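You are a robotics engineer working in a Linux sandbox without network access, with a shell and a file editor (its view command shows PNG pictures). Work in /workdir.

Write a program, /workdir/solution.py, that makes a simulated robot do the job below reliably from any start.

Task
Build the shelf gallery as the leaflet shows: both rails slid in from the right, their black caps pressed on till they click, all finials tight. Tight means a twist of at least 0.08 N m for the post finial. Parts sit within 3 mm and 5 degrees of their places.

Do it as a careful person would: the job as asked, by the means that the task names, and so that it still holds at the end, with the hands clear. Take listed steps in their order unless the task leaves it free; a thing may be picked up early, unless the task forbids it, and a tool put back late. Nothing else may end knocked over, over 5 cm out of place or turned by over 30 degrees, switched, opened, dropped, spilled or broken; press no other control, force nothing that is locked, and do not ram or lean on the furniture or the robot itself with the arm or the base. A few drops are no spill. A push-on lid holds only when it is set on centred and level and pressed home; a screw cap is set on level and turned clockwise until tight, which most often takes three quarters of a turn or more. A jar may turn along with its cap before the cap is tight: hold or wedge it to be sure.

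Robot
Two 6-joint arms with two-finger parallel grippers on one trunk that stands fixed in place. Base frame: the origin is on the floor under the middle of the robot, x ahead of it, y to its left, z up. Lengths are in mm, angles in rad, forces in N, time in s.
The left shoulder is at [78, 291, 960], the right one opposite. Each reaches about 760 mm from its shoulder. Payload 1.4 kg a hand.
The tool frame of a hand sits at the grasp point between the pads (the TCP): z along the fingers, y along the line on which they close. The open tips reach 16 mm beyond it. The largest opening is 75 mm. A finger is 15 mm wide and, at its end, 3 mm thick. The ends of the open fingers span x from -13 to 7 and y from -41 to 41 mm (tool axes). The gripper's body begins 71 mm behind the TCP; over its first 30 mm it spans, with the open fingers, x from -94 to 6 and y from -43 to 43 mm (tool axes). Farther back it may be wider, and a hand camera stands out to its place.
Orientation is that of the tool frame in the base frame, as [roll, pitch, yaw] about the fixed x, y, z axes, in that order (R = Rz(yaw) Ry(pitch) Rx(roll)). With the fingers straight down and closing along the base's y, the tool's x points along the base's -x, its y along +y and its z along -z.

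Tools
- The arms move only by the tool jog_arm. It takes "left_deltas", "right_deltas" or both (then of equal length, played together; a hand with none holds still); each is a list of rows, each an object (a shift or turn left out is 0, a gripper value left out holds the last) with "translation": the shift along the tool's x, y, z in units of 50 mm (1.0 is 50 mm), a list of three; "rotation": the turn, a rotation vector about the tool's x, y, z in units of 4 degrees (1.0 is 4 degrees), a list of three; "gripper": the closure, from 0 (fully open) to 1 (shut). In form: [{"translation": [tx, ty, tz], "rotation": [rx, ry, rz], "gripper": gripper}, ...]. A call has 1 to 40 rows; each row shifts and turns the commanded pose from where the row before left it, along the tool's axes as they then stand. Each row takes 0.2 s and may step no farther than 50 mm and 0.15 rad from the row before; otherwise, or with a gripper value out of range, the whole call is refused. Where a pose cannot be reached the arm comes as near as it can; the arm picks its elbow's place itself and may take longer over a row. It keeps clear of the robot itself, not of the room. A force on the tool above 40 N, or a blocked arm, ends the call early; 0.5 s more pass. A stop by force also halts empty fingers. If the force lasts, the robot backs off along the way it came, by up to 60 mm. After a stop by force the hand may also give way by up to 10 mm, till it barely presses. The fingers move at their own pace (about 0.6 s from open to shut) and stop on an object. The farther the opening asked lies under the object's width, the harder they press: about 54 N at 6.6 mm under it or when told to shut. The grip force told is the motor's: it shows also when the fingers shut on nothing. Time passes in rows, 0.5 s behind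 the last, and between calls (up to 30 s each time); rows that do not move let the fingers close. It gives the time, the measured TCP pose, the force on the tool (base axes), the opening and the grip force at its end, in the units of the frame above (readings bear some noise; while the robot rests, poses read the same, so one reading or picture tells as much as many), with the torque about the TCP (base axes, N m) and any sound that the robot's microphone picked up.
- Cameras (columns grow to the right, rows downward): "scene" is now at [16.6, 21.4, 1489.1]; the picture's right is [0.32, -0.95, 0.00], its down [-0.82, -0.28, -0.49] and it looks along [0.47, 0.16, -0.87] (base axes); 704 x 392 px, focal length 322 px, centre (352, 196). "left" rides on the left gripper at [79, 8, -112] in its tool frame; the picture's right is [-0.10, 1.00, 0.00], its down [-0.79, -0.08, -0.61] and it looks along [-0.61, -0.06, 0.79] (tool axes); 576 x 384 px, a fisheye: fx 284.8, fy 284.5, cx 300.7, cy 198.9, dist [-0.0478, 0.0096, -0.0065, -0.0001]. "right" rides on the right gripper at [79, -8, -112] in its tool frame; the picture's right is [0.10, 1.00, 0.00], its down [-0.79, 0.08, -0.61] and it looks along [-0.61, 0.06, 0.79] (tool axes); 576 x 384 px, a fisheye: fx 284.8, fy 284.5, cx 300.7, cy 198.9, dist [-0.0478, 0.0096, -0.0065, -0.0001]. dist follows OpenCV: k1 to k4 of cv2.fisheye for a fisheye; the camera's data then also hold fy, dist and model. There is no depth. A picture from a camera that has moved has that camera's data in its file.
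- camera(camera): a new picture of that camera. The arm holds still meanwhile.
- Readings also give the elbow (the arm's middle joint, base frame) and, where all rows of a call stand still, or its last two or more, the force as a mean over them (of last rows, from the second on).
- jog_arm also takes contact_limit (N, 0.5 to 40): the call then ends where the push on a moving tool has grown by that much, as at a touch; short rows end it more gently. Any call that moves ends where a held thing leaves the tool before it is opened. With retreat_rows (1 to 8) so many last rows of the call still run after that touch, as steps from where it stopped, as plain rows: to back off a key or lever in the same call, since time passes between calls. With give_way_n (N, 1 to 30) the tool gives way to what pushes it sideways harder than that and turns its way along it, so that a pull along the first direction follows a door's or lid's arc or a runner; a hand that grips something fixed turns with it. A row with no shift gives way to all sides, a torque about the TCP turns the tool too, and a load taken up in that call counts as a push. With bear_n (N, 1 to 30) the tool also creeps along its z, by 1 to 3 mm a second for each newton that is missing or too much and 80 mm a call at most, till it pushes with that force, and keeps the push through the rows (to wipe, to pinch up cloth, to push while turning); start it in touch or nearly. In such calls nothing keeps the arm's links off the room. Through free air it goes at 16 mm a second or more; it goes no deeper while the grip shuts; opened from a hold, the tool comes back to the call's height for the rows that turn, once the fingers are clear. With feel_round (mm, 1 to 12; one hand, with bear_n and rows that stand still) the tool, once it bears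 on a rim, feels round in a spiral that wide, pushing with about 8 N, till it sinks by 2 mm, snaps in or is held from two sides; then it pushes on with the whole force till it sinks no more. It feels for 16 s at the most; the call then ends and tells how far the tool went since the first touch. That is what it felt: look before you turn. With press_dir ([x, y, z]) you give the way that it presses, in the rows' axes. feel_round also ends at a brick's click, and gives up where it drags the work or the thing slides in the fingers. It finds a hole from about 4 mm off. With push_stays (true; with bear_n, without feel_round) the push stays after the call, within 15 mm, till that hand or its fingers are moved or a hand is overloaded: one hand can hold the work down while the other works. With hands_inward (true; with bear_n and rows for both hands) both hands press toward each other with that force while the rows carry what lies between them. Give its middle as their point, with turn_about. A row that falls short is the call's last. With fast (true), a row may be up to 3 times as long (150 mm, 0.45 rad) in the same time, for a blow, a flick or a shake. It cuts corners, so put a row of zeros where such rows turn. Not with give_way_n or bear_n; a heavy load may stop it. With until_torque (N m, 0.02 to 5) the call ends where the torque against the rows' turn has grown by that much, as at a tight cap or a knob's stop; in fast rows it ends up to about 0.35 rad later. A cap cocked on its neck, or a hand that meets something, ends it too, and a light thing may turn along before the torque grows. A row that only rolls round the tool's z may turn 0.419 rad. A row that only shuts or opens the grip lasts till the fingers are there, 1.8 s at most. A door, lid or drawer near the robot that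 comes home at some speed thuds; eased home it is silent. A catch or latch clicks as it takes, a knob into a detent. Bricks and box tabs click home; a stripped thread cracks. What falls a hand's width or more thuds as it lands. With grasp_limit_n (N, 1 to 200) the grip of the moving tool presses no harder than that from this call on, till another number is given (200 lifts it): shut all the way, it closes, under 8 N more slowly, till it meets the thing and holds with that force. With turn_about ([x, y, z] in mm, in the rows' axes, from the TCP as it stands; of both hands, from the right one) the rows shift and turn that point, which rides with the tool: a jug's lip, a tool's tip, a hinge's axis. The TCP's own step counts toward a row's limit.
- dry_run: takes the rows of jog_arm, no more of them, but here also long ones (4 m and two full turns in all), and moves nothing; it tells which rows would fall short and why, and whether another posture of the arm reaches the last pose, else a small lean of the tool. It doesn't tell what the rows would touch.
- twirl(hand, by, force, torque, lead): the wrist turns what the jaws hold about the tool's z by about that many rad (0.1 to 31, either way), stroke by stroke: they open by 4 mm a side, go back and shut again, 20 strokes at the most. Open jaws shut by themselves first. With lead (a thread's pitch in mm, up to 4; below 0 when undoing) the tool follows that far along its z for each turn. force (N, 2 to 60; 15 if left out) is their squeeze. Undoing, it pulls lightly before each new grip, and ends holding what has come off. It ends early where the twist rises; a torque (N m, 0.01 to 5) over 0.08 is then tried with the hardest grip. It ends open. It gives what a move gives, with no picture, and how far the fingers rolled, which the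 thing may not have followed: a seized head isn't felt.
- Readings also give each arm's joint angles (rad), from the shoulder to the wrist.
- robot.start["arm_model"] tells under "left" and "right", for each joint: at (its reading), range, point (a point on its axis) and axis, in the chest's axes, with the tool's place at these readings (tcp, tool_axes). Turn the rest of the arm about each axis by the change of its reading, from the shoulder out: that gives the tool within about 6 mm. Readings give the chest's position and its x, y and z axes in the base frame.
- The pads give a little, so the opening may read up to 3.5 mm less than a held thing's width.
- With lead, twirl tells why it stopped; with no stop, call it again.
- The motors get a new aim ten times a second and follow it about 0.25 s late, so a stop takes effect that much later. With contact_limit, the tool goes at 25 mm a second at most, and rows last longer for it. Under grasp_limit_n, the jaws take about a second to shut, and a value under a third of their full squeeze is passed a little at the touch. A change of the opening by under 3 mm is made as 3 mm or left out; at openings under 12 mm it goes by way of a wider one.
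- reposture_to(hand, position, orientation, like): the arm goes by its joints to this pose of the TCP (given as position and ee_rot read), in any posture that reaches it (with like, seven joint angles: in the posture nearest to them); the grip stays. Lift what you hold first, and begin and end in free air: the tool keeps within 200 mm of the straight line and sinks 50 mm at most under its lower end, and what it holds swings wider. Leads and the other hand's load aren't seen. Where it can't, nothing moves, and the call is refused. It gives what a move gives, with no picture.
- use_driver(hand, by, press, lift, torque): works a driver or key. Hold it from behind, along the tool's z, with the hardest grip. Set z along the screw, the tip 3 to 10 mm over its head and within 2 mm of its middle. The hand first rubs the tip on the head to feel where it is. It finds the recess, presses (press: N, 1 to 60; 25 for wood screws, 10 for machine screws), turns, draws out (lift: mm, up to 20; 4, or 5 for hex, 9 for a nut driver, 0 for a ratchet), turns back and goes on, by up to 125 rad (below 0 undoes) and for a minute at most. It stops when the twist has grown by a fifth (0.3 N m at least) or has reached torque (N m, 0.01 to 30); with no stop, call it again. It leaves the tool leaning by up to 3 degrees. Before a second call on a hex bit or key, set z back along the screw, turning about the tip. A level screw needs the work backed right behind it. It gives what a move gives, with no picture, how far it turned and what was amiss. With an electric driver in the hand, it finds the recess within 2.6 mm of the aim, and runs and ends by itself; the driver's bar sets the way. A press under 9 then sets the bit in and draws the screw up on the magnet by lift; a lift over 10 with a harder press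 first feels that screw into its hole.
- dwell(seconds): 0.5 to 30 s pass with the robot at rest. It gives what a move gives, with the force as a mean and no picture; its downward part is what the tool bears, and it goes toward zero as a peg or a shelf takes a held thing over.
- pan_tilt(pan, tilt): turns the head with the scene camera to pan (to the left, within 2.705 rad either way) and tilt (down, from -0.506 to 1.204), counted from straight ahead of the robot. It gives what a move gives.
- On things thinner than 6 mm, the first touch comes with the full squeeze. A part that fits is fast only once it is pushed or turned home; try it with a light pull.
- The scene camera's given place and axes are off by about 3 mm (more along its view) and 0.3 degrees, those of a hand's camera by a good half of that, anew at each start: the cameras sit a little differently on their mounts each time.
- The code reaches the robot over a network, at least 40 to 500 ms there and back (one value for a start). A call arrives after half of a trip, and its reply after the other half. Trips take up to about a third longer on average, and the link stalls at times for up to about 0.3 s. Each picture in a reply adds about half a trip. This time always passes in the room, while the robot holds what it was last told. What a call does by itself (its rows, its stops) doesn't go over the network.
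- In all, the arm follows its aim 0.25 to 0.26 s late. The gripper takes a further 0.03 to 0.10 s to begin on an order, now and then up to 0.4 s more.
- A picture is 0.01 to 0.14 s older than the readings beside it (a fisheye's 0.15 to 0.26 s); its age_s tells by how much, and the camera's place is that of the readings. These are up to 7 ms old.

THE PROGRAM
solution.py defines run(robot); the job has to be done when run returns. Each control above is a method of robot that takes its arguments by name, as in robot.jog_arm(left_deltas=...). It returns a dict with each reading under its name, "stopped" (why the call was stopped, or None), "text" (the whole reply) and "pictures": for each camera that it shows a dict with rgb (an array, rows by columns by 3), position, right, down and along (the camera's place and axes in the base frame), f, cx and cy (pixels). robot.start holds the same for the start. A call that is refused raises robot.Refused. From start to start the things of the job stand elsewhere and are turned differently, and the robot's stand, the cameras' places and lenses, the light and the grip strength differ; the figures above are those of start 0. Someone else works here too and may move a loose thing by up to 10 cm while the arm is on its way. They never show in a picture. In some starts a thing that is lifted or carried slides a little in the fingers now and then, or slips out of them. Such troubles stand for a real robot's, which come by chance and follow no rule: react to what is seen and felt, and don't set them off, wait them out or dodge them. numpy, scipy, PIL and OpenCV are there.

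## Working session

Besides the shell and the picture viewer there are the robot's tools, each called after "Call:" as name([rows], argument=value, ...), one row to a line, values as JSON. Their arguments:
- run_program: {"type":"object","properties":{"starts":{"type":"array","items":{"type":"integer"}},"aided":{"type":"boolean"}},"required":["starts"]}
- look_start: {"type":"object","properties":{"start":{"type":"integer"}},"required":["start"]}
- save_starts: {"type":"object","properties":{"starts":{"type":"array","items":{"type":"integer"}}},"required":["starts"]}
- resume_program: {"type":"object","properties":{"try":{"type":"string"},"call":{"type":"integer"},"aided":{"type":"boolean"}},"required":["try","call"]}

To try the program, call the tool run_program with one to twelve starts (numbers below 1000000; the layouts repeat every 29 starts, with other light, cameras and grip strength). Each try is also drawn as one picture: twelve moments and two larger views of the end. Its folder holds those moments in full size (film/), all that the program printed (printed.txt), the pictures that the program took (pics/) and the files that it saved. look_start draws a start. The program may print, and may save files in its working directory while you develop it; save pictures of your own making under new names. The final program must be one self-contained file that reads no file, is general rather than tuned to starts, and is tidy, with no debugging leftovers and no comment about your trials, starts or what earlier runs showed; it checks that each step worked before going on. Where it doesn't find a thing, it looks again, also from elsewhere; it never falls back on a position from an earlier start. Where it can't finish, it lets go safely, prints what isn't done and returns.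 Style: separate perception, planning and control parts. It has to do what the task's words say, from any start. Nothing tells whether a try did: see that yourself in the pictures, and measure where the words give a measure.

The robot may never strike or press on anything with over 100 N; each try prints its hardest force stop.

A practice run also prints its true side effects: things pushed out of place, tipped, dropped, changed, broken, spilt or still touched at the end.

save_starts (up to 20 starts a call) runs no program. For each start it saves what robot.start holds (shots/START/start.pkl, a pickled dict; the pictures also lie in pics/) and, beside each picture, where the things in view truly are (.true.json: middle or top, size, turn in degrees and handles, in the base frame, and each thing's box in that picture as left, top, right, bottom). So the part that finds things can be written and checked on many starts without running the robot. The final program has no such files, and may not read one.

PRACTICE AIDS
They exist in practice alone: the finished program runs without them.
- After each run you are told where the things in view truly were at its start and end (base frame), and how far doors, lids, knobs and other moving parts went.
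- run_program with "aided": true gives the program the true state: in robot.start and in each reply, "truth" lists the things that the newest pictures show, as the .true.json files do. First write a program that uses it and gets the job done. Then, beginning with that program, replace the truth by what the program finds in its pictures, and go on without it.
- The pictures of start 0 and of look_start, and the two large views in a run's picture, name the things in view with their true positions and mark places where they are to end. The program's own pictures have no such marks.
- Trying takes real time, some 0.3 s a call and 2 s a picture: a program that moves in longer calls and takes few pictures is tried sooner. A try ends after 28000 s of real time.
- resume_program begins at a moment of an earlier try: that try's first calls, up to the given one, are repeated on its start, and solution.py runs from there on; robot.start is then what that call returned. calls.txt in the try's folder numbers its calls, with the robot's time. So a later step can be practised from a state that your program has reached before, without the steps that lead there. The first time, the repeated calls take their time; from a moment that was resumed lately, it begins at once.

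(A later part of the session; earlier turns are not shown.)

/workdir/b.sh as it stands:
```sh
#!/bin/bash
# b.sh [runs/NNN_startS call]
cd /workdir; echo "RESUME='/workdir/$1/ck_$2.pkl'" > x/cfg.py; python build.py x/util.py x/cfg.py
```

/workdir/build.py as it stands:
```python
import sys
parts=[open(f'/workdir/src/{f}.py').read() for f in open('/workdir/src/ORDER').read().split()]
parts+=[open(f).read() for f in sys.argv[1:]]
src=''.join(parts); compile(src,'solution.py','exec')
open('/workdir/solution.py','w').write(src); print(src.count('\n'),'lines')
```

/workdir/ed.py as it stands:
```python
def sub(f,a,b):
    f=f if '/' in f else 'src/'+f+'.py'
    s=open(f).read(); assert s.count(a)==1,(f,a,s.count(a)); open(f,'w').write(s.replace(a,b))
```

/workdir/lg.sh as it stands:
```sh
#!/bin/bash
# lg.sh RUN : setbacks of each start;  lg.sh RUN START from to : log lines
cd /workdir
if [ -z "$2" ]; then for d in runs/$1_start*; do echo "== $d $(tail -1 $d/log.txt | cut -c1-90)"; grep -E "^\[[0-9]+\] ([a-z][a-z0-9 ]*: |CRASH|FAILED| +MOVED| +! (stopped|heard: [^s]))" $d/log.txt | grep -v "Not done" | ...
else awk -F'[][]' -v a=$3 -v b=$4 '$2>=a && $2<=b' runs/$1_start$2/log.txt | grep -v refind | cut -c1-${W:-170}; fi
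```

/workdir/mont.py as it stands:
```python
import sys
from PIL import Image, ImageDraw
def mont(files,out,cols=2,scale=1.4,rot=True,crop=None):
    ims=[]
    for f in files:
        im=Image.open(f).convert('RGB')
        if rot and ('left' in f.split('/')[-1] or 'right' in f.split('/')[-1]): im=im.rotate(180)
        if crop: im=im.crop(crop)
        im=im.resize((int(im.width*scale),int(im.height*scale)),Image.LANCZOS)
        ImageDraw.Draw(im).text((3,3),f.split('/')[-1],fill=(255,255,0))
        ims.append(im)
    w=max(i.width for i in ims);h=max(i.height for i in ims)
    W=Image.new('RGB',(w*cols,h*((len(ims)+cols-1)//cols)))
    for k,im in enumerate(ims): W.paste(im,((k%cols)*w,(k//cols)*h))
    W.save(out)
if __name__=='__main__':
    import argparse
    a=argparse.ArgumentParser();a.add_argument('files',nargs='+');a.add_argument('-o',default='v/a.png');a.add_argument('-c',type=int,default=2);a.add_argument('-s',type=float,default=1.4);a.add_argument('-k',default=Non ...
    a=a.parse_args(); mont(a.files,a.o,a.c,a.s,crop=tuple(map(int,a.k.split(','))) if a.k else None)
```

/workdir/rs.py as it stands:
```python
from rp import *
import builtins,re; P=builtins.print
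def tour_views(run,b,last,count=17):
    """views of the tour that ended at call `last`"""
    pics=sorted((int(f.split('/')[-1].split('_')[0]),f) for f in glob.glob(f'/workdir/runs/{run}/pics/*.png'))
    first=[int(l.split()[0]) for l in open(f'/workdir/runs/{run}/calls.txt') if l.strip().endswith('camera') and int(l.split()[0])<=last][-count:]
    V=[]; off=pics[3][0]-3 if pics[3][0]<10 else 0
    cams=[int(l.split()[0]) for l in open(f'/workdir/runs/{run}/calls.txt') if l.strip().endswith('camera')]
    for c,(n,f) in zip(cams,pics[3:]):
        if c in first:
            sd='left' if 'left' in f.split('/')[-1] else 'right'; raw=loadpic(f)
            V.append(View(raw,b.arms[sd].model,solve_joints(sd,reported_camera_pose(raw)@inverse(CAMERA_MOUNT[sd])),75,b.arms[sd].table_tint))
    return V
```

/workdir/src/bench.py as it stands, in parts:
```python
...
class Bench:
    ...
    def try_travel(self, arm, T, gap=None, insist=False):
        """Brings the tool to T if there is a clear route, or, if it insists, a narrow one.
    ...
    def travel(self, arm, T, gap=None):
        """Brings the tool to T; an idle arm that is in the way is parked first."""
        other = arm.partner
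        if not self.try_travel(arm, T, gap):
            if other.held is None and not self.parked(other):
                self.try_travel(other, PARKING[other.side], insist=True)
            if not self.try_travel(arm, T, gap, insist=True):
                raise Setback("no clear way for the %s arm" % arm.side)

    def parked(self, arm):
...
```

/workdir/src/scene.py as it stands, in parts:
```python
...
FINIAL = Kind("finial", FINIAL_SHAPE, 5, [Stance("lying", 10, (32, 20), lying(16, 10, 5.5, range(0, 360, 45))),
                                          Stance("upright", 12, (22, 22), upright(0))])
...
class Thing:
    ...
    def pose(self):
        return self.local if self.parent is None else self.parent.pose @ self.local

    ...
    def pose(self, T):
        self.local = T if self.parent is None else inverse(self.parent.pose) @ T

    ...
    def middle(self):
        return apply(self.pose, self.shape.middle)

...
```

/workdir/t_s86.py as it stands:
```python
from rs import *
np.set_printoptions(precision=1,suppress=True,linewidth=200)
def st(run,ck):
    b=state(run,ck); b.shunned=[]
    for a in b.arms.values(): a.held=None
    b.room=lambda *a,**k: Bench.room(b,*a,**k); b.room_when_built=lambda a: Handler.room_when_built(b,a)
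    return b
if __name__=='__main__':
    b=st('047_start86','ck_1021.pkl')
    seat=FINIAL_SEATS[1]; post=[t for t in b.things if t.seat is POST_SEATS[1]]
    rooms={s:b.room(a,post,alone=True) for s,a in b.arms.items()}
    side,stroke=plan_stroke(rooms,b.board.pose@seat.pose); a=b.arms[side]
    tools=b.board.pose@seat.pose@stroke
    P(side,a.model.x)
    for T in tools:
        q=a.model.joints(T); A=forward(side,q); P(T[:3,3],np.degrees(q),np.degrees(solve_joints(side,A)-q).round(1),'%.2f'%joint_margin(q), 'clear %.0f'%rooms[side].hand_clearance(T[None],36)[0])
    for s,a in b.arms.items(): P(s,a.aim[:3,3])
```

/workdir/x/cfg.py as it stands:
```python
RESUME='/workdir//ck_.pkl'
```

```bash
cd /workdir && python - <<'E'
from ed import sub
sub('bench','''            if not self.try_travel(arm, T, gap, insist=True):
''','''            if not self.try_travel(arm, T, gap, insist=True):
                self.shunned += [T] * 3
''')
E
./b.sh
```

```text
2914 lines
```

Call:
run_program(starts=[116,119,121,129,136,139,143], aided=true)

```text
start 116: the program ran to its end; ended at 3519 s after 1685 calls; force stops 0; side effects: none; picture: runs/053_start116/film.png
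truly, at the start (base frame, mm): oak shelf board middle [568.0, 107.0, 742.0], turned -101.0 degrees; gallery post middle [630.0, 388.0, 778.0], turned 119.0 degrees; gallery post middle [767.0, 387.0, 778.0], turned -156.0 degrees; gallery post middle [359.0, 424.0, 778.0], turned 55.0 degrees; gallery post middle [467.0, 518.0, 778.0], turned 90.0 degrees; gallery post middle [520.0, 359.0, 778.0], turned 173.0 degrees; gallery rail middle [358.0, -46.0, 750.0], turned -179.0 degrees; gallery rail middle [408.0, -44.0, 750.0], turned -179.0 degrees; post finial middle [481.0, -187.0, 740.0], turned -82.0 degrees; post finial middle [525.0, -152.0, 740.0], turned 68.0 degrees; post finial middle [564.0, -239.0, 740.0], turned 49.0 degrees; post finial middle [686.0, -159.0, 740.0], turned 144.0 degrees; post finial middle [570.0, -313.0, 740.0], turned -33.0 degrees; rail end cap middle [365.0, 221.0, 746.0], turned 166.0 degrees; rail end cap middle [414.0, 209.0, 746.0], turned 166.0 degrees; post holder middle [550.0, 455.0, 742.0], turned -90.0 degrees
truly, at the end (base frame, mm): oak shelf board middle [567.0, 109.0, 742.0], turned -101.0 degrees; gallery post middle [539.0, 197.0, 785.0], turned 77.0 degrees; gallery post middle [554.0, 275.0, 785.0], turned -102.0 degrees; gallery post middle [493.0, -39.0, 785.0], turned 79.0 degrees; gallery post middle [508.0, 40.0, 785.0], turned 76.0 degrees; gallery post middle [523.0, 118.0, 785.0], turned -103.0 degrees; gallery rail middle [525.0, 124.0, 775.0], turned 169.0 degrees; gallery rail middle [524.0, 123.0, 807.0], turned 169.0 degrees; post finial middle [493.0, -39.0, 840.0], turned 175.0 degrees; post finial middle [523.0, 118.0, 840.0], turned -168.0 degrees; post finial middle [554.0, 275.0, 840.0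], turned 178.0 degrees; post finial middle [508.0, 40.0, 840.0], turned 169.0 degrees; post finial middle [539.0, 197.0, 840.0], turned 146.0 degrees; rail end cap middle [558.0, 298.0, 807.0], turned 169.0 degrees; rail end cap middle [558.0, 299.0, 775.0], turned 169.0 degrees; post holder middle [550.0, 455.0, 742.0], turned -90.0 degrees
[1685] The shelf gallery is built.

start 119: the program ran to its end; ended at 3481 s after 1668 calls; force stops 0; side effects: none; picture: runs/053_start119/film.png
truly, at the start (base frame, mm): oak shelf board middle [509.0, 91.0, 742.0], turned 108.0 degrees; gallery post middle [470.0, 643.0, 778.0], turned 118.0 degrees; gallery post middle [674.0, 308.0, 778.0], turned -33.0 degrees; gallery post middle [589.0, 554.0, 778.0], turned -81.0 degrees; gallery post middle [530.0, 552.0, 778.0], turned -156.0 degrees; gallery post middle [659.0, 465.0, 778.0], turned -26.0 degrees; gallery rail middle [267.0, 30.0, 750.0], turned -172.0 degrees; gallery rail middle [316.0, 37.0, 750.0], turned -172.0 degrees; post finial middle [360.0, -185.0, 740.0], turned -54.0 degrees; post finial middle [348.0, -278.0, 740.0], turned -41.0 degrees; post finial middle [370.0, -336.0, 740.0], turned 174.0 degrees; post finial middle [463.0, -264.0, 740.0], turned 178.0 degrees; post finial middle [439.0, -304.0, 740.0], turned -10.0 degrees; rail end cap middle [270.0, 354.0, 746.0], turned -160.0 degrees; rail end cap middle [317.0, 372.0, 746.0], turned -160.0 degrees; rail rest middle [293.0, 30.0, 740.0], turned -82.0 degrees
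truly, at the end (base frame, mm): oak shelf board middle [510.0, 90.0, 742.0], turned 108.0 degrees; gallery post middle [552.0, 104.0, 785.0], turned 104.0 degrees; gallery post middle [528.0, 180.0, 785.0], turned -75.0 degrees; gallery post middle [577.0, 28.0, 785.0], turned -76.0 degrees; gallery post middle [601.0, -49.0, 785.0], turned 108.0 degrees; gallery post middle [504.0, 256.0, 785.0], turned -72.0 degrees; gallery rail middle [554.0, 98.0, 807.0], turned 18.0 degrees; gallery rail middle [554.0, 98.0, 775.0], turned 17.0 degrees; post finial middle [577.0, 28.0, 840.0], turned -173.0 degrees; post finial middle [601.0, -49.0, 840.0], turned 162.0 degrees; post finial middle [504.0, 256.0, 840.0], turned -126.0 degrees; post finial middle [528.0, 180.0, 840.0], turned -167.0 degrees; post finial middle [552.0, 104.0, 840.0], turned 171.0 degrees; rail end cap middle [608.0, -72.0, 775.0], turned -163.0 degrees; rail end cap middle [608.0, -72.0, 807.0], turned -162.0 degrees; end cap rest middle [292.0, 362.0, 735.0], turned -69.0 degrees
[1668] The shelf gallery is built.

start 121: the program ran to its end; ended at 922 s after 454 calls; force stops 0; side effects: none; picture: runs/053_start121/film.png
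truly, at the start (base frame, mm): oak shelf board middle [557.0, 171.0, 742.0], turned 109.0 degrees; gallery post middle [317.0, 336.0, 778.0], turned 148.0 degrees; gallery post middle [320.0, 255.0, 778.0], turned -141.0 degrees; gallery post middle [371.0, 491.0, 778.0], turned -64.0 degrees; gallery post middle [541.0, 655.0, 778.0], turned -62.0 degrees; gallery post middle [664.0, 604.0, 778.0], turned -150.0 degrees; gallery rail middle [323.0, -1.0, 750.0], turned -174.0 degrees; gallery rail middle [372.0, 4.0, 750.0], turned -174.0 degrees; post finial middle [514.0, -79.0, 740.0], turned -70.0 degrees; post finial middle [508.0, -197.0, 740.0], turned -55.0 degrees; post finial middle [374.0, -226.0, 740.0], turned -108.0 degrees; post finial middle [604.0, -123.0, 740.0], turned -18.0 degrees; post finial middle [722.0, -226.0, 740.0], turned -42.0 degrees; rail end cap middle [346.0, 418.0, 746.0], turned -180.0 degrees; rail end cap middle [396.0, 419.0, 746.0], turned -180.0 degrees; end cap rest middle [372.0, 419.0, 735.0], turned -90.0 degrees
truly, at the end (base frame, mm): oak shelf board middle [555.0, 172.0, 742.0], turned 109.0 degrees; gallery post middle [598.0, 186.0, 785.0], turned 109.0 degrees; gallery post middle [623.0, 111.0, 785.0], turned -71.0 degrees; gallery post middle [572.0, 262.0, 785.0], turned -71.0 degrees; gallery post middle [649.0, 35.0, 785.0], turned -70.0 degrees; gallery post middle [546.0, 338.0, 785.0], turned 109.0 degrees; gallery rail middle [537.0, 369.0, 775.0], turned 23.0 degrees; gallery rail middle [372.0, 4.0, 750.0], turned -174.0 degrees; post finial middle [514.0, -79.0, 740.0], turned -70.0 degrees; post finial middle [508.0, -197.0, 740.0], turned -55.0 degrees; post finial middle [374.0, -226.0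, 740.0], turned -108.0 degrees; post finial middle [604.0, -123.0, 740.0], turned -18.0 degrees; post finial middle [512.0, -369.0, 740.0], turned 22.0 degrees; rail end cap middle [346.0, 418.0, 746.0], turned -180.0 degrees; rail end cap middle [396.0, 419.0, 746.0], turned -180.0 degrees; end cap rest middle [372.0, 419.0, 735.0], turned -90.0 degrees

start 129: the program ran to its end; ended at 4130 s after 2188 calls; force stops 0; side effects: none; picture: runs/053_start129/film.png
truly, at the start (base frame, mm): oak shelf board middle [566.0, 155.0, 742.0], turned -91.0 degrees; gallery post middle [561.0, 391.0, 778.0], turned -138.0 degrees; gallery post middle [378.0, 481.0, 778.0], turned -99.0 degrees; gallery post middle [382.0, 273.0, 778.0], turned 94.0 degrees; gallery post middle [456.0, 245.0, 778.0], turned -112.0 degrees; gallery post middle [692.0, 243.0, 778.0], turned -36.0 degrees; gallery rail middle [342.0, 47.0, 750.0], turned -180.0 degrees; gallery rail middle [392.0, 47.0, 750.0], turned -180.0 degrees; post finial middle [683.0, -115.0, 740.0], turned 176.0 degrees; post finial middle [424.0, -212.0, 740.0], turned 57.0 degrees; post finial middle [520.0, -366.0, 740.0], turned 129.0 degrees; post finial middle [684.0, -179.0, 740.0], turned -23.0 degrees; post finial middle [768.0, -297.0, 740.0], turned -98.0 degrees; rail end cap middle [399.0, 336.0, 746.0], turned -170.0 degrees; rail end cap middle [448.0, 344.0, 746.0], turned -170.0 degrees; end cap rest middle [425.0, 340.0, 735.0], turned -80.0 degrees
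truly, at the end (base frame, mm): oak shelf board middle [566.0, 155.0, 742.0], turned -91.0 degrees; gallery post middle [519.0, -4.0, 785.0], turned -93.0 degrees; gallery post middle [521.0, 156.0, 785.0], turned -94.0 degrees; gallery post middle [520.0, 76.0, 785.0], turned 89.0 degrees; gallery post middle [522.0, 236.0, 785.0], turned 88.0 degrees; gallery post middle [523.0, 316.0, 785.0], turned -91.0 degrees; gallery rail middle [521.0, 160.0, 775.0], turned 179.0 degrees; gallery rail middle [521.0, 159.0, 807.0], turned 179.0 degrees; post finial middle [520.0, 76.0, 840.0], turned 166.0 degrees; post finial middle [519.0, -4.0, 840.0], turned -175.0 degrees; post finial middle [521.0, 156.0, 840.0], turned -130.0 degrees; post finial middle [522.0, 236.0, 840.0], turned -161.0 degrees; post finial middle [831.0, -259.0, 740.0], turned -17.0 degrees; rail end cap middle [523.0, 339.0, 775.0], turned 179.0 degrees; rail end cap middle [524.0, 338.0, 807.0], turned 179.0 degrees; end cap rest middle [426.0, 340.0, 735.0], turned -80.0 degrees
[2188] Not done: finial 1

start 136: the program ran to its end; ended at 3282 s after 1607 calls; force stops 0; side effects: none; picture: runs/053_start136/film.png
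truly, at the start (base frame, mm): oak shelf board middle [552.0, 138.0, 742.0], turned -88.0 degrees; gallery post middle [466.0, 606.0, 740.0], turned 139.0 degrees; gallery post middle [306.0, 254.0, 778.0], turned -78.0 degrees; gallery post middle [417.0, 495.0, 740.0], turned 98.0 degrees; gallery post middle [428.0, 331.0, 778.0], turned 165.0 degrees; gallery post middle [675.0, 343.0, 778.0], turned 74.0 degrees; gallery rail middle [329.0, 29.0, 750.0], turned 175.0 degrees; gallery rail middle [378.0, 25.0, 750.0], turned 175.0 degrees; post finial middle [490.0, -133.0, 740.0], turned 115.0 degrees; post finial middle [539.0, -180.0, 740.0], turned 63.0 degrees; post finial middle [513.0, -327.0, 740.0], turned 134.0 degrees; post finial middle [646.0, -165.0, 740.0], turned -11.0 degrees; post finial middle [718.0, -252.0, 740.0], turned -98.0 degrees; rail end cap middle [359.0, 440.0, 746.0], turned -179.0 degrees; rail end cap middle [409.0, 441.0, 746.0], turned -179.0 degrees; rail rest middle [354.0, 24.0, 740.0], turned -95.0 degrees
truly, at the end (base frame, mm): oak shelf board middle [553.0, 139.0, 742.0], turned -88.0 degrees; gallery post middle [505.0, 217.0, 785.0], turned 90.0 degrees; gallery post middle [511.0, 57.0, 785.0], turned -91.0 degrees; gallery post middle [502.0, 298.0, 785.0], turned 92.0 degrees; gallery post middle [514.0, -22.0, 785.0], turned 92.0 degrees; gallery post middle [508.0, 137.0, 785.0], turned 90.0 degrees; gallery rail middle [508.0, 143.0, 775.0], turned -178.0 degrees; gallery rail middle [508.0, 143.0, 807.0], turned -178.0 degrees; post finial middle [511.0, 57.0, 840.0], turned 171.0 degrees; post finial middle [508.0, 137.0, 840.0], turned -149.0 degrees; post finial middle [505.0, 217.0, 840.0], turned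 177.0 degrees; post finial middle [502.0, 298.0, 840.0], turned 154.0 degrees; post finial middle [514.0, -22.0, 840.0], turned -175.0 degrees; rail end cap middle [502.0, 321.0, 775.0], turned -178.0 degrees; rail end cap middle [502.0, 321.0, 807.0], turned -178.0 degrees; end cap rest middle [389.0, 440.0, 735.0], turned -90.0 degrees
[1607] The shelf gallery is built.

start 139: the program ran to its end; ended at 4333 s after 2063 calls; force stops 0; side effects: none; picture: runs/053_start139/film.png
truly, at the start (base frame, mm): oak shelf board middle [663.0, 77.0, 742.0], turned -106.0 degrees; gallery post middle [556.0, 334.0, 784.0], turned -133.0 degrees; gallery post middle [813.0, 432.0, 778.0], turned 46.0 degrees; gallery post middle [439.0, 289.0, 778.0], turned 1.0 degrees; gallery post middle [576.0, 545.0, 778.0], turned 38.0 degrees; gallery post middle [477.0, 431.0, 778.0], turned -82.0 degrees; gallery rail middle [426.0, 33.0, 750.0], turned 166.0 degrees; gallery rail middle [474.0, 21.0, 750.0], turned 166.0 degrees; post finial middle [450.0, -222.0, 740.0], turned 44.0 degrees; post finial middle [522.0, -204.0, 740.0], turned -84.0 degrees; post finial middle [501.0, -286.0, 740.0], turned -71.0 degrees; post finial middle [570.0, -270.0, 740.0], turned 7.0 degrees; post finial middle [581.0, -359.0, 740.0], turned -63.0 degrees; rail end cap middle [400.0, 347.0, 746.0], turned -154.0 degrees; rail end cap middle [445.0, 369.0, 746.0], turned -154.0 degrees; rail rest middle [450.0, 23.0, 740.0], turned -104.0 degrees
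truly, at the end (base frame, mm): oak shelf board middle [661.0, 78.0, 742.0], turned -105.0 degrees; gallery post middle [575.0, -64.0, 785.0], turned -107.0 degrees; gallery post middle [617.0, 90.0, 785.0], turned -109.0 degrees; gallery post middle [638.0, 167.0, 785.0], turned 71.0 degrees; gallery post middle [596.0, 13.0, 785.0], turned -108.0 degrees; gallery post middle [659.0, 245.0, 785.0], turned -108.0 degrees; gallery rail middle [618.0, 94.0, 775.0], turned 165.0 degrees; gallery rail middle [618.0, 94.0, 807.0], turned 165.0 degrees; post finial middle [617.0, 90.0, 840.0], turned -175.0 degrees; post finial middle [638.0, 167.0, 840.0], turned -143.0 degrees; post finial middle [659.0, 245.0, 840.0], turned -163.0 degrees; post finial middle [596.0, 13.0, 840.0], turned -152.0 degrees; post finial middle [575.0, -64.0, 840.0], turned -179.0 degrees; rail end cap middle [665.0, 266.0, 775.0], turned 165.0 degrees; rail end cap middle [665.0, 266.0, 807.0], turned 165.0 degrees; end cap rest middle [424.0, 358.0, 735.0], turned -63.0 degrees
[2063] The shelf gallery is built.

start 143: the program ran to its end; ended at 3307 s after 1420 calls; force stops 0; side effects: none; picture: runs/053_start143/film.png
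truly, at the start (base frame, mm): oak shelf board middle [470.0, 150.0, 742.0], turned -90.0 degrees; gallery post middle [254.0, 548.0, 778.0], turned -153.0 degrees; gallery post middle [354.0, 579.0, 778.0], turned -107.0 degrees; gallery post middle [541.0, 419.0, 778.0], turned 9.0 degrees; gallery post middle [335.0, 222.0, 778.0], turned 175.0 degrees; gallery post middle [426.0, 397.0, 778.0], turned -100.0 degrees; gallery rail middle [266.0, 11.0, 750.0], turned 175.0 degrees; gallery rail middle [316.0, 7.0, 750.0], turned 175.0 degrees; post finial middle [504.0, -99.0, 740.0], turned -90.0 degrees; post finial middle [529.0, -228.0, 740.0], turned 109.0 degrees; post finial middle [451.0, -314.0, 740.0], turned 143.0 degrees; post finial middle [539.0, -156.0, 740.0], turned -172.0 degrees; post finial middle [583.0, -298.0, 740.0], turned -3.0 degrees; rail end cap middle [290.0, 476.0, 746.0], turned 142.0 degrees; rail end cap middle [330.0, 445.0, 746.0], turned 142.0 degrees; end cap rest middle [311.0, 460.0, 735.0], turned -128.0 degrees
truly, at the end (base frame, mm): oak shelf board middle [470.0, 151.0, 742.0], turned -90.0 degrees; gallery post middle [425.0, 231.0, 785.0], turned 87.0 degrees; gallery post middle [425.0, 311.0, 785.0], turned 87.0 degrees; gallery post middle [425.0, 151.0, 785.0], turned 87.0 degrees; gallery post middle [425.0, -8.0, 785.0], turned 90.0 degrees; gallery post middle [425.0, 71.0, 785.0], turned -92.0 degrees; gallery rail middle [425.0, 157.0, 775.0], turned 180.0 degrees; gallery rail middle [425.0, 157.0, 807.0], turned 180.0 degrees; post finial middle [425.0, 71.0, 840.0], turned 167.0 degrees; post finial middle [425.0, -8.0, 840.0], turned 168.0 degrees; post finial middle [425.0, 151.0, 840.0], turned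 169.0 degrees; post finial middle [425.0, 231.0, 840.0], turned 93.0 degrees; post finial middle [425.0, 311.0, 840.0], turned -142.0 degrees; rail end cap middle [426.0, 335.0, 775.0], turned 0.0 degrees; rail end cap middle [425.0, 335.0, 807.0], turned 0.0 degrees; end cap rest middle [309.0, 461.0, 735.0], turned -127.0 degrees
[1420] The shelf gallery is built.
```

```bash
cd /workdir; N=14 ./lg.sh 053; tail -22 runs/053_start121/log.txt | cut -c1-200
```

```text
== runs/053_start116 [1685] The shelf gallery is built.
[322] post 1: a pose lay out of reach
== runs/053_start119 [1668] The shelf gallery is built.
[485]    MOVED cap 6.1 [ 3.2 -5.1  0.6 -0.  -0.   1.2]
[586]    ! stopped in row 1 (right hand): the arm was blocked (hand on something outside); the commanded pose is now the 
[588] finial 1: stopped in row 1 (right hand): the arm was blocked (hand on something outside); the commanded pose is now the meas
== runs/053_start121 
[378] lower rail: the rail does not slide
[454] CRASH Traceback (most recent call last):
== runs/053_start129 [2188] Not done: finial 1
[60] gathering: the finial is not where it was
[449]    ! stopped in row 4 (right hand): the arm was blocked; the commanded pose is now the measured one
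[457] cap of the lower rail: stopped in row 4 (right hand): the arm was blocked; the commanded pose is now the measured one
[501] cap of the lower rail: the cap did not snap on
[1265] finial 3: the finial is not in the hand as thought
[1635] finial 1: no way to bring a finial to its place
[1713] finial 1: no way to bring a finial to its place
[1791] finial 1: no way to bring a finial to its place
[1869] finial 1: no way to bring a finial to its place
[1947] finial 1: no way to bring a finial to its place
[2025] finial 1: no way to bring a finial to its place
[2103] finial 1: no way to bring a finial to its place
[2181] finial 1: no way to bring a finial to its place
[2181] FAILED finial 1 t=4106 TRUE [79.8 -0.4 -0. ] yaw -70 tilt 0 board [566.0, 155.0]
== runs/053_start136 [1607] The shelf gallery is built.
== runs/053_start139 [2063] The shelf gallery is built.
[992] finial 2: the finial is not in the hand as thought
== runs/053_start143 [1420] The shelf gallery is built.
                                                                ~~~^^^^^^
  File "solution.py", line 2411, in fit_rail
    arm = self.push_home(seat, SEATED, arm)
  File "solution.py", line 2420, in push_home
    out = self.inspect(observer or nearest, rail)
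  File "solution.py", line 2876, in insp2
    try: out=insp(s,arm,part); print('  inspect %s %.1f'%(seat.name,out),true_off(seat)); return out
             ~~~~^^^^^^^^^^^^
  File "solution.py", line 2163, in inspect
    out = locate_in_seat(self.watch(arm.partner, points, [part], enough=1.3), self.things, part)
  File "solution.py", line 1038, in locate_in_seat
    found = sight_in_seat(views, things, part, {max(round(out + step * k), 0) for k in range(-2, 3)})
  File "solution.py", line 1026, in sight_in_seat
    chosen, play = best_views(views, probe, 4), 0.8 + out / 80
                   ~~~~~~~~~~^^^^^^^^^^^^^^^^^
  File "solution.py", line 1119, in best_views
    while len(chosen) < count and worth.max() > 0:
                                  ~~~~~~~~~^^
    return umr_maximum(a, axis, None, out, keepdims, initial, where)
ValueError: zero-size array to reduction operation maximum which has no identity
```

```bash
cd /workdir && W=170 ./lg.sh 053 129 0 260 | grep -v "#[0-9]* \(sight_in\|head\)" | head -40
```

```text
[36] SURVEY {'board': 1, 'post holder': 1, 'rail rest': 1, 'cap rest': 1, 'rail': 2, 'post': 5, 'finial': 5, 'cap': 2} board [562.6 149.8] -91.1
[36]   take finial lying [ 678.8 -121.9  738.5] right lean 52 (34.0, 26.0)
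[40]     #5 sight_lying r finial 0.87/37 [-3.3 -0.8  0.6  0.   0.  -0.7] cams
[45]    grip [-0.4 -0.3 -0.   0.   0.  -0.4] gap 20.1
[56]   set down finial lying [ 511.5 -252.8  739.9]
[56]   take finial lying [ 758.1 -307.7  739.7] right lean 54 (34.0, 26.0)
[60]     #6 sight_lying r finial 0.04/44 [-1.3  3.6 -0.6 -0.   0.   0.9] cams
[60] gathering: the finial is not where it was
[60] SETBACK in gather <genexpr> haul take2 take
[138] SURVEY {'board': 1, 'post holder': 1, 'rail rest': 1, 'cap rest': 1, 'rail': 2, 'post': 5, 'finial': 5, 'cap': 2} board [563.7 149.9] -91.2
[138]   take post upright [558.9 387.4 777.5] left lean 29 (np.float64(16.0),)
[142]     #13 sight_lying l post 0.70/79 [ 1.6 -4.8 -0.1 -0.1  0.1  1.3] cams
[146]    grip [ 0.6  1.2 -0.3  0.  -0.1 -0.1] gap 15.6
[158]     #14 sight_held l board 0.90/301 [-0.6  0.   0.8 -0.1  0.3  0.2] post 0.81/132 [-0.7 -0.2 -3.4 -0.3 -0.6 -0.1] cams 0.6
[158]     # held err [ 0.5 -1.1  0.2]
[160]    post in [-0.7 -3.   1.7  0.2  0.2  0.3]
[161]    post [-2.4 -1.5  2.7 -0.2  0.2 -0.2]
[168]   inspect post 5 0.7 TRUE [-0.2  1.8  0.4] yaw 0 tilt 0 board [566.0, 155.0]
[168] DONE post 5 t=291 TRUE [-0.2  1.8  0.4] yaw 0 tilt 0 board [566.0, 155.0]
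[168]   take post upright [379.6 269.4 778.3] left lean 18 (np.float64(16.0),)
[172]     #18 sight_lying l post 0.85/67 [ 0.2  0.5 -0.5  0.2 -0.3 -0.9] cams
[176]    grip [ 0.7  0.3  0.3  0.2 -0.3 -0.1] gap 15.6
[188]     #19 sight_held l board 0.82/625 [-0.4  0.7  0.2  0.1  0.4  0.3] post 0.66/100 [-0.1 -0.2 -1.4  0.2 -0.  -0.5] cams 0.6
[188]     # held err [ 0.3 -1.2  0.2]
[193]    post in [-1.5 -1.4  2.5  0.3  0.4 -0.2]
[194]    post [-0.5 -1.6  2.6 -0.1  0.3 -0.2]
[201]   inspect post 4 0.8 TRUE [-0.2  0.4  0.4] yaw 0 tilt 0 board [566.0, 155.0]
[201] DONE post 4 t=352 TRUE [-0.2  0.4  0.4] yaw 0 tilt 0 board [566.0, 155.0]
[201]   take post upright [374.2 477.5 779.8] left lean 5 (np.float64(16.0),)
[205]     #23 sight_lying l post 0.85/61 [ 0.5 -1.2  0.1  0.1  0.1 -1.2] cams
[212]    grip [-0.3 -0.8 -0.4  0.2  0.1  0.1] gap 15.6
[229]     #24 sight_held l board 0.81/815 [-0.9 -1.4  0.7  0.   0.5 -0. ] post 0.79/155 [ 0.4 -0.1 -1.3  0.2  0.1 -0.4] cams 1.9 2.6
[229]     # held err [-0.3 -0.5  0.1]
[231]    post in [ 2.1 -1.   1.4  0.   0.3  0.1]
[232]    post [ 1.1 -2.2  1.4 -0.3  0.2 -0.1]
[240]   inspect post 3 0.5 TRUE [-0.2 -0.   0.4] yaw 0 tilt 0 board [566.0, 155.0]
[240] DONE post 3 t=434 TRUE [-0.2 -0.   0.4] yaw 0 tilt 0 board [566.0, 155.0]
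[240]   take post upright [451.8 241.2 779. ] left lean 0 (np.float64(16.0),)
[245]     #28 sight_lying l post 0.86/64 [ 0.2 -1.1 -0.3  0.3 -0.1 -1.1] cams
[252]    grip [-0.2  1.7  0.8 -0.1 -0.2  0.1] gap 15.6
```

```bash
cd /workdir && sed -n 50,62p runs/053_start129/calls.txt | tr '\n' ';'; ls runs/053_start129/pics | head -60 | grep png | tr '\n' ' '; ls runs/053_start129/film; cat runs/053_start129/printed.txt
```

```text
50 107.8 s jog_arm;51 109.1 s jog_arm;52 110.2 s jog_arm;53 112.3 s jog_arm;54 113.6 s jog_arm;55 114.7 s jog_arm;56 118.0 s jog_arm;57 119.1 s dry_run;58 124.4 s jog_arm;59 125.3 s reposture_to;60 125.5 s camera;61 126.8 s jog_arm;62 127.7 s jog_arm;000_left.png 000_right.png 000_scene.png 004_left.png 006_left.png 009_left.png 011_left.png 014_left.png 016_left.png 019_left.png 021_left.png 024_left.png 028_right.png 030_right.png 033_right.png 035_right.png 038_right.png 040_right.png 043_right.png 045_right.png 051_right.png 075_right.png 088_left.png 093_left.png 097_left.png 102_left.png 106_left.png 1094_right.png 1098_right.png 1111_right.png 00_0s.png
01_92s.png
02_202s.png
03_335s.png
04_653s.png
05_1011s.png
06_1387s.png
07_1901s.png
08_2597s.png
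09_3034s.png
10_3539s.png
11_4130s.png
[2188] Not done: finial 1
```

```bash
cd /workdir && python mont.py runs/053_start129/pics/038_right.png runs/053_start129/pics/051_right.png runs/053_start129/pics/075_right.png runs/053_start129/film/02_202s.png -o v/a.png -c 2 -s 1
```

```text
(no output)
```

View /workdir/v/a.png

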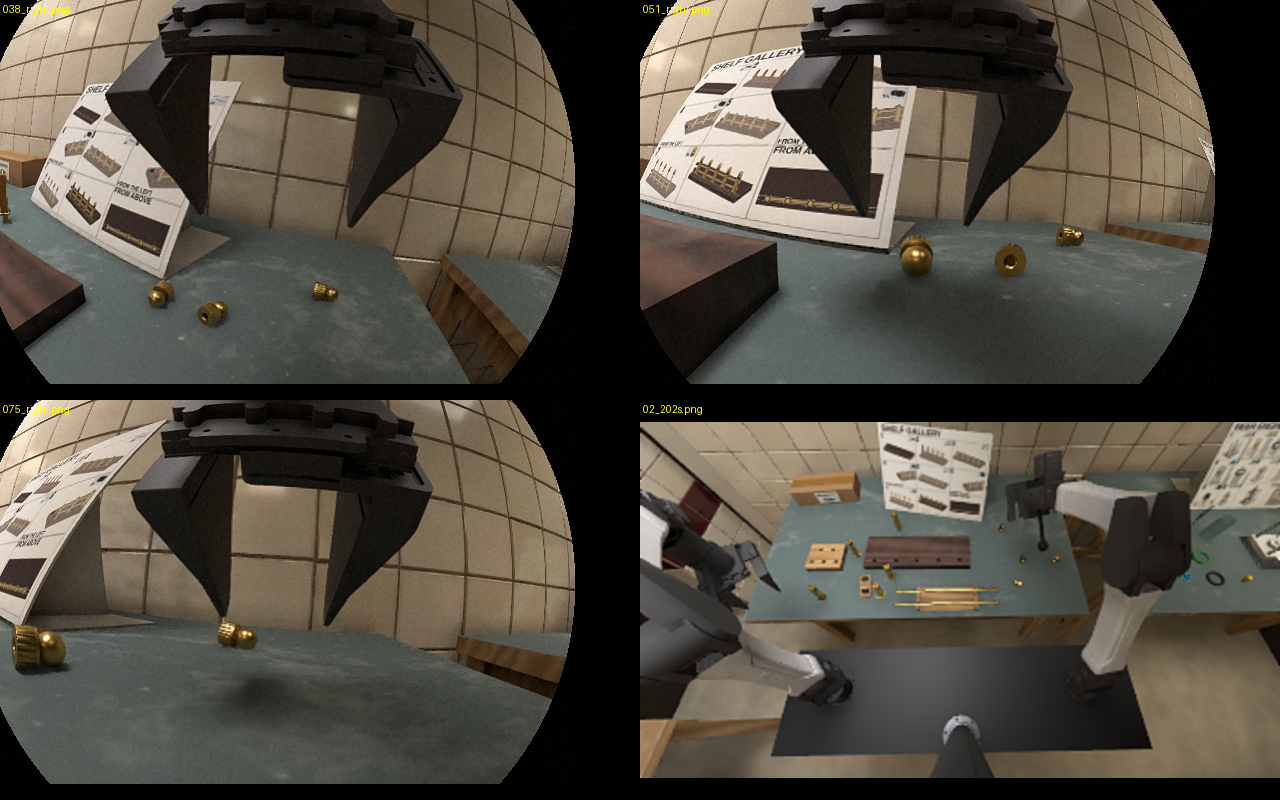

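```bash
cd /workdir && grep -E "take finial|set down finial|DONE finial" runs/053_start129/log.txt | cut -c1-120; python - <<'E'
from t_s86 import *
import glob
for f in sorted(glob.glob('runs/053_start129/ck_*.pkl'),key=lambda f:int(f.split('_')[-1][:-4]))[:3]+['runs/053_start129/ck_2181.pkl']:
    b=st('053_start129',f.split('/')[-1])
    P(f,[(t.middle.round(),round(math.degrees(math.atan2(t.pose[1,2],t.pose[0,2])))) for t in b.things if t.kind is FINIAL and t.parent is None], b.area)
E
W=200 ./lg.sh 053 129 425 560 | grep -v "#[0-9]* \(sight_in\|head\)" | head -70
```

```text
[36]   take finial lying [ 678.8 -121.9  738.5] right lean 52 (34.0, 26.0)
[56]   set down finial lying [ 511.5 -252.8  739.9]
[56]   take finial lying [ 758.1 -307.7  739.7] right lean 54 (34.0, 26.0)
[785]   take finial lying [ 418.  -217.7  740.6] right lean 24 (np.float64(20.4),)
[1030] DONE finial 5 t=1940 TRUE [-0.2  1.8 -0. ] yaw -85 tilt 0 board [566.0, 155.0]
[1030]   take finial lying [ 517.3 -250.7  740.2] right lean 42 (np.float64(20.4),)
[1218] DONE finial 4 t=2386 TRUE [-0.2  1.4 -0. ] yaw 77 tilt 0 board [566.0, 155.0]
[1218]   take finial lying [ 513.6 -372.6  740.1] right lean 4 (np.float64(20.4),)
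[1237]   set down finial lying [ 447.1 -323.1  740. ]
[1237]   take finial lying [ 447.1 -323.1  740. ] right lean 36 (np.float64(20.4),)
[1440] DONE finial 3 t=2890 TRUE [-0.2 -0.  -0. ] yaw -39 tilt 0 board [566.0, 155.0]
[1440]   take finial lying [ 677.6 -188.9  739.1] right lean 43 (np.float64(20.4),)
[1462]   set down finial lying [339.5 227.6 740. ]
[1462]   take finial lying [339.5 227.6 740. ] left lean 36 (np.float64(20.4),)
[1635] DONE finial 2 t=3345 TRUE [-0.2 -0.4 -0. ] yaw -70 tilt 0 board [566.0, 155.0]
runs/053_start129/ck_36.pkl [(array([ 418., -218.,  741.]), 58), (array([ 513., -373.,  740.]), 129), (array([ 677., -187.,  740.]), -27), (array([ 679., -122.,  738.]), 177), (array([ 758., -308.,  740.]), -100)] (array([ 285., -463.]), array([1003.,  759.]))
runs/053_start129/ck_138.pkl [(array([ 514., -373.,  740.]), 128), (array([ 418., -218.,  740.]), 56), (array([ 518., -250.,  740.]), 159), (array([ 677., -188.,  739.]), -27), (array([ 820., -269.,  739.]), -101)] (array([ 285., -463.]), array([1003.,  759.]))
runs/053_start129/ck_168.pkl [(array([ 514., -373.,  740.]), 128), (array([ 418., -218.,  740.]), 56), (array([ 518., -250.,  740.]), 159), (array([ 677., -188.,  739.]), -27), (array([ 820., -269.,  739.]), -101)] (array([ 285., -463.]), array([1003.,  759.]))
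runs/053_start129/ck_2181.pkl [(array([ 819., -269.,  739.]), -89)] (array([ 285., -463.]), array([1003.,  759.]))
[428]     #51 sight_held l board 0.84/640 [-0.6 -1.9  1.6  0.3  0.5 -0.1] cap 0.82/27 [ 0.4 -0.1 -1.2  0.1 -1.1 -0.3] cams 3.0
[428]     # held err [-0.5  0.9 -0. ]
[432]     #52 gauge r board 0.86/375 [ 2.6 -1.5  1.2  0.1  0.3 -0.3] cams
[437]    hold 126.435103112927 lean 52 [ 0.1 -0.1  0.6 -0.1  0.1  0.1] 7.1
[445]    slipped on [-14.8   3.2  -5.4   0.3  -0.3  -0.4] False backing [-1.1  0.5  1.  -0.  -0.2 -0.1]
[447]     # lags l lag 33/0.08 dq 0.05 r lag 72/0.24 dq 0.14
[448]    pressed 6.0 9.0 [-4.1 -0.1  0.3] [ 3.2  2.7 -1.5] [-6.5 -0.   0.6] [9.1 0.1 1. ]
[448]     # lags l lag 54/0.17 dq 0.10 r lag 78/0.26 dq 0.16
[449]    ! stopped in row 4 (right hand): the arm was blocked; the commanded pose is now the measured one
[457] cap of the lower rail: stopped in row 4 (right hand): the arm was blocked; the commanded pose is now the measured one
[457] SETBACK in <lambda> fit_cap squeeze
[471]     #53 sight_held l board 0.84/655 [-1.6 -0.1  2.   0.3  0.6  0.1] cap 0.85/26 [-0.  -0.  -0.1 -0.   0.3 -0. ] cams 3.7
[471]     # held err [-0.6  0.9  0.1]
[475]     #54 gauge r board 0.86/370 [ 2.3 -1.   1.1  0.1  0.4 -0.2] cams
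[478]    hold 126.435103112927 lean 52 [ 0.1 -0.  -0.2 -0.3  0.2 -0.1] 7.1
[481]    slipped on [-3.5  0.2 -1.3 -0.2  0.2 -0.1] True backing [-3.7  0.7  0.  -0.1 -0.4 -0.2]
[481]     # lags l lag 37/0.09 dq 0.07 r lag 71/0.23 dq 0.14
[482]    pressed 6.0 9.0 [-3.4 -0.1 -0.1] [ 0.5  1.7 -1.1] [-7.9 -0.5  0.2] [11.4 -1.   1.3]
[482]     # lags l lag 57/0.17 dq 0.11 r lag 77/0.26 dq 0.15
[483]    pressed 11.0 10.0 [-4.9  0.6  0.7] [ 2.9  2.4 -1.1] [-12.6   0.8  -0.4] [8.6 0.7 2.1]
[483]     # lags l lag 68/0.22 dq 0.14 r lag 77/0.26 dq 0.15
[484]    pressed 14.0 10.0 [-2.   2.2  0.8] [ 6.8  3.6 -0.7] [-14.1   0.7  -0.9] [10.5 -0.2  2.4]
[484]     # lags l lag 77/0.25 dq 0.17 r lag 81/0.27 dq 0.17
[485]    pressed 16.6 10.0 [-3.7  2.6  0.9] [ 7.3  3.8 -0.6] [-16.5  -1.3  -1. ] [11.2 -0.2  2.4]
[486]    borne 17 [-2.9  2.8  1.3] [ 7.7  3.5 -0.5] [-18.6   0.2  -0.2] [11.1 -0.4  2.5]
[486]     # lags l lag 75/0.24 dq 0.17 r lag 82/0.28 dq 0.17
[487]    pressed 16.6 10.0 [-2.9  2.8  1.3] [ 7.8  3.5 -0.5] [-18.5   0.1  -0.3] [10.9 -0.5  2.6]
[488]    borne 20 [-1.1  2.4  2.3] [ 8.2  3.6 -0.4] [-20.6   0.4  -0.3] [11.2 -0.5  2.5]
[488]     # lags l lag 74/0.25 dq 0.17 r lag 82/0.28 dq 0.17
[489]    pressed 16.6 10.0 [-0.9  2.5  2.2] [ 8.2  3.7 -0.3] [-19.8  -0.1  -0.1] [11.1 -0.5  2.6]
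[490]    borne 23 [2.3 3.2 2.6] [ 9.3  4.  -0.5] [-22.7  -0.8   0.3] [11.3  0.   2.2]
[490]     # lags l lag 39/0.16 dq 0.14 r lag 58/0.20 dq 0.13
[491]     # lags l lag 15/0.10 dq 0.12 r lag 41/0.15 dq 0.10
[492]     # lags l lag 11/0.03 dq 0.09 r lag 24/0.09 dq 0.06
[501] cap of the lower rail: the cap did not snap on
[501] SETBACK in <lambda> fit_cap squeeze
[516]   set down cap lying [351.7  -2.  743.6]
```

```bash
cd /workdir && for d in runs/053_start*; do awk -v d=${d##*start} '/# lags/{l=$4" "$6" "$8" | "$9" "$11" "$13; next} /heard: snap|blocked;/{if(l!="" && $2=="!") l=l" "$3$4$5$6; next} /pressed|borne/{print d,l,$2,$3,$4,$(NF-2); l=""}' $d/log.txt | grep -v "pressed 6.0"; done | cut -c1-110
```

```text
116 l 63/0.19 0.11 | r 81/0.30 0.18 pressed 11.0 12.4 [11.3
116 l 78/0.24 0.14 | r 80/0.29 0.18 heard:snap pressed 14.0 12.4 [13.8
116 l 62/0.19 0.10 | r 81/0.29 0.19 pressed 11.0 11.3 [11.1
116 l 75/0.24 0.14 | r 81/0.29 0.19 heard:snap pressed 14.0 11.3 1.2
119 r 71/0.18 0.10 | l 80/0.30 0.21 pressed 11.0 11.7 [11.6
119 r 81/0.21 0.13 | l 79/0.30 0.21 pressed 13.0 11.7 [12.5
119  borne 14 [-8.2 [12.9
119 r 69/0.17 0.10 | l 81/0.28 0.22 pressed 11.0 13.3 [14.4
119 r 83/0.20 0.12 | l 80/0.28 0.22 heard:snap pressed 13.7 13.3 [16.6
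129 l 57/0.17 0.11 | r 77/0.26 0.15 pressed 11.0 10.0 [8.6
129 l 68/0.22 0.14 | r 77/0.26 0.15 pressed 14.0 10.0 [10.5
129 l 77/0.25 0.17 | r 81/0.27 0.17 pressed 16.6 10.0 [11.2
129  borne 17 [-2.9 [11.1
129 l 75/0.24 0.17 | r 82/0.28 0.17 pressed 16.6 10.0 [10.9
129  borne 20 [-1.1 [11.2
129 l 74/0.25 0.17 | r 82/0.28 0.17 pressed 16.6 10.0 [11.1
129  borne 23 [2.3 [11.3
129 l 56/0.17 0.10 | r 79/0.27 0.16 pressed 11.0 10.0 1.1
129 l 69/0.21 0.13 | r 79/0.27 0.16 heard:snap pressed 14.0 10.0 [10.7
129 l 54/0.17 0.10 | r 81/0.26 0.16 pressed 11.0 10.7 [12.1
129 l 66/0.21 0.12 | r 81/0.27 0.16 heard:snap pressed 14.0 10.7 [12.1
136 l 51/0.15 0.10 | r 79/0.27 0.17 pressed 11.0 10.5 [12.9
136 l 62/0.19 0.13 | r 79/0.27 0.17 heard:snap pressed 14.0 10.5 [12.5
136 l 56/0.16 0.12 | r 79/0.26 0.17 pressed 11.0 11.0 [12.4
136 l 66/0.20 0.15 | r 80/0.26 0.17 heard:snap pressed 14.0 11.0 1.
139 l 84/0.25 0.14 | r 79/0.27 0.16 pressed 11.0 10.3 [11.6
139 l 80/0.24 0.14 | r 79/0.27 0.16 pressed 11.1 10.3 [11.8
139  borne 14 [-6.9 [12.4
139 l 78/0.26 0.16 | r 80/0.28 0.17 pressed 11.1 10.3 [12.3
139  borne 17 [-2.5 [12.7
139 l 88/0.25 0.17 | r 79/0.29 0.17 pressed 9.6 13.6 [13.7
139  borne 11 [-13.3 [13.6
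139 l 86/0.25 0.19 | r 77/0.28 0.17 pressed 9.6 13.6 [13.8
139  borne 14 [-10. [14.
139 l 84/0.29 0.22 | r 77/0.28 0.17 pressed 9.6 13.6 [14.4
139  borne 17 [-4.2 [15.
143 l 50/0.19 0.13 | r 84/0.31 0.20 pressed 11.0 12.4 [12.7
143 l 61/0.23 0.17 | r 83/0.31 0.19 heard:snap pressed 14.0 12.4 [14.
143 l 52/0.19 0.13 | r 82/0.29 0.18 pressed 11.0 12.2 [15.4
143 l 63/0.24 0.17 | r 80/0.30 0.20 heard:snap pressed 14.0 12.2 [14.1
```

```bash
cd /workdir && W=200 ./lg.sh 053 121 325 454 | grep -v "#[0-9]* \(head\)" | awk '!/sight_in_seat/ || n++<4' | head -40; sed -n 440,454p runs/053_start121/calls.txt | tr '\n' ';'; echo; W=200 ./lg.sh 053 119 570 600 | grep -v "#[0-9]* \(sight_in\|head\)" | head; W=200 ./lg.sh 053 116 300 325 | grep -v "#[0-9]* \(sight_in\|head\)" | head
```

```text
[333]     #38 sight_held l board 0.77/797 [ 0.2  0.6  1.8 -0.   0.3 -0.2] rail 0.65/210 [-1.9 -0.2 -1.7  0.   0.2  0. ] cams 0.8 4.1
[333]     # held err [ 1.1  1.6 -0. ]
[353]     #39 sight_held l board 0.76/164 [ 0.1 -1.6  0.2  0.2  0.4 -0.1] rail 0.91/26 [ 0.4  0.3  0.1 -0.1  0.4 -0.2] cams
[353]     # held err [1.8 1.3 0.9]
[353]    threaded [[  2.3   0.5 217. ]
[360]     #40 sight_in_seat l board 0.75/163 [ 0.4  1.   0.7 -0.  -0.   0.1] rail's head 0.45/19 [-2.3  1.5 -3.5 -0.1 -0.  -0. ] cams
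[360]     #41 sight_in_seat l board 0.75/163 [ 0.5  1.   0.8 -0.  -0.   0.1] rail's head 0.10/19 [-0.3  0.7 -2.  -0.   0.   0. ] cams
[360]     #42 sight_in_seat l board 0.75/163 [ 0.7  0.8  0.5 -0.  -0.   0.1] rail's head 0.45/19 [-2.1  1.7  4.2 -0.  -0.  -0. ] cams
[360]     #43 sight_in_seat l board 0.75/163 [ 0.3  1.   0.9 -0.  -0.   0.2] rail's head 0.04/19 [-1.1  1.8 -3.7 -0.  -0.  -0. ] cams
[360]   inspect lower rail 4.9 TRUE [197.5  -0.8  -0.2] yaw -84 tilt 89 board [554.0, 172.0]
[364]     #79 gauge l board 0.76/473 [ 0.5 -0.   1.1  0.1 -0.   0.1] cams
[369]    slide [ -4.6  19.  -15.5  -3.1  -0.9  -0.7] lag 22.3 [-6.   5.4 13.8] 1.0
[372]    slide [ -5.1  17.7 -15.3  -2.9  -0.9  -0.3] lag 20.9 [-5.5  5.6 12.5] 1.0
[375]    slide [ -5.1  16.7 -14.7  -2.5  -1.1  -0.5] lag 19.8 [-4.6  4.8 13.1] 1.0
[378]    slide [ -5.4  15.7 -14.2  -2.4  -1.1  -0.5] lag 18.7 [-5.5  4.8 12.6] 1.0
[378] lower rail: the rail does not slide
[378] SETBACK in <lambda> fit_rail push_home slide
[453] SURVEY {'board': 1, 'post holder': 1, 'rail rest': 1, 'cap rest': 1, 'rail': 2, 'post': 5, 'finial': 5, 'cap': 2} board [551.  165.3] 108.0
[454] CRASH Traceback (most recent call last):
440 889.7 s reposture_to;441 890.0 s camera;442 890.7 s dry_run;443 893.8 s jog_arm;444 894.9 s reposture_to;445 895.3 s camera;446 895.9 s dry_run;447 901.8 s jog_arm;448 902.8 s reposture_to;449 903.2 s camera;450 903.8 s dry_run;451 907.5 s jog_arm;452 908.6 s reposture_to;453 909.0 s camera;454 921.4 s camera;
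[574]     #66 sight_held r board 0.85/468 [ 0.   1.2  1.  -0.2  0.  -0. ] finial 0.86/21 [ 0.1 -0.  -0.2  0.1 -1.1  0.1] cams
[574]     # held err [0.2 0.5 0.1]
[574]    set on [-0.3  0.1  6.1] sunk 2.3
[577]    stroke right 128 lean 54
[581]     #67 gauge r board 0.67/307 [7.8 1.6 1.3 0.3 0.2 0.3] cams
[581]     #68 gauge r board 0.67/307 [ 0.4 -0.5  1.2  0.3  0.2  0. ] cams
[585]    shortened 26.54678093088742 17 [ 14.1  73.5  31.9  56.  -52.5 -70. ]
[586]    ! stopped in row 1 (right hand): the arm was blocked (hand on something outside); the commanded pose is now the 
[588] finial 1: stopped in row 1 (right hand): the arm was blocked (hand on something outside); the commanded pose is now the measured one
[588] SETBACK in <lambda> fit_finial screw settle glide jog
[300]    grip [-0.9 -0.5 -0.1 -0.2  0.1  0.1] gap 15.6
[312]     #34 sight_held l board 0.85/379 [ 1.   0.4  0.1  0.1  0.3 -0.2] post 0.52/98 [-1.7 -0.5 -1.3  0.7 -4.7 -0.2] cams 1.7
[312]     # held err [2.1 0.  1.4]
[316]    post in [ 4.   4.6 22.9  1.3 -0.6 -0.2]
[318]    ! left hand out of reach, approached as far as the arm can: row 3 (row 3: the arm would meet the other arm; shor
[322] post 1: a pose lay out of reach
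[322] SETBACK in <lambda> fit_post press jog
```

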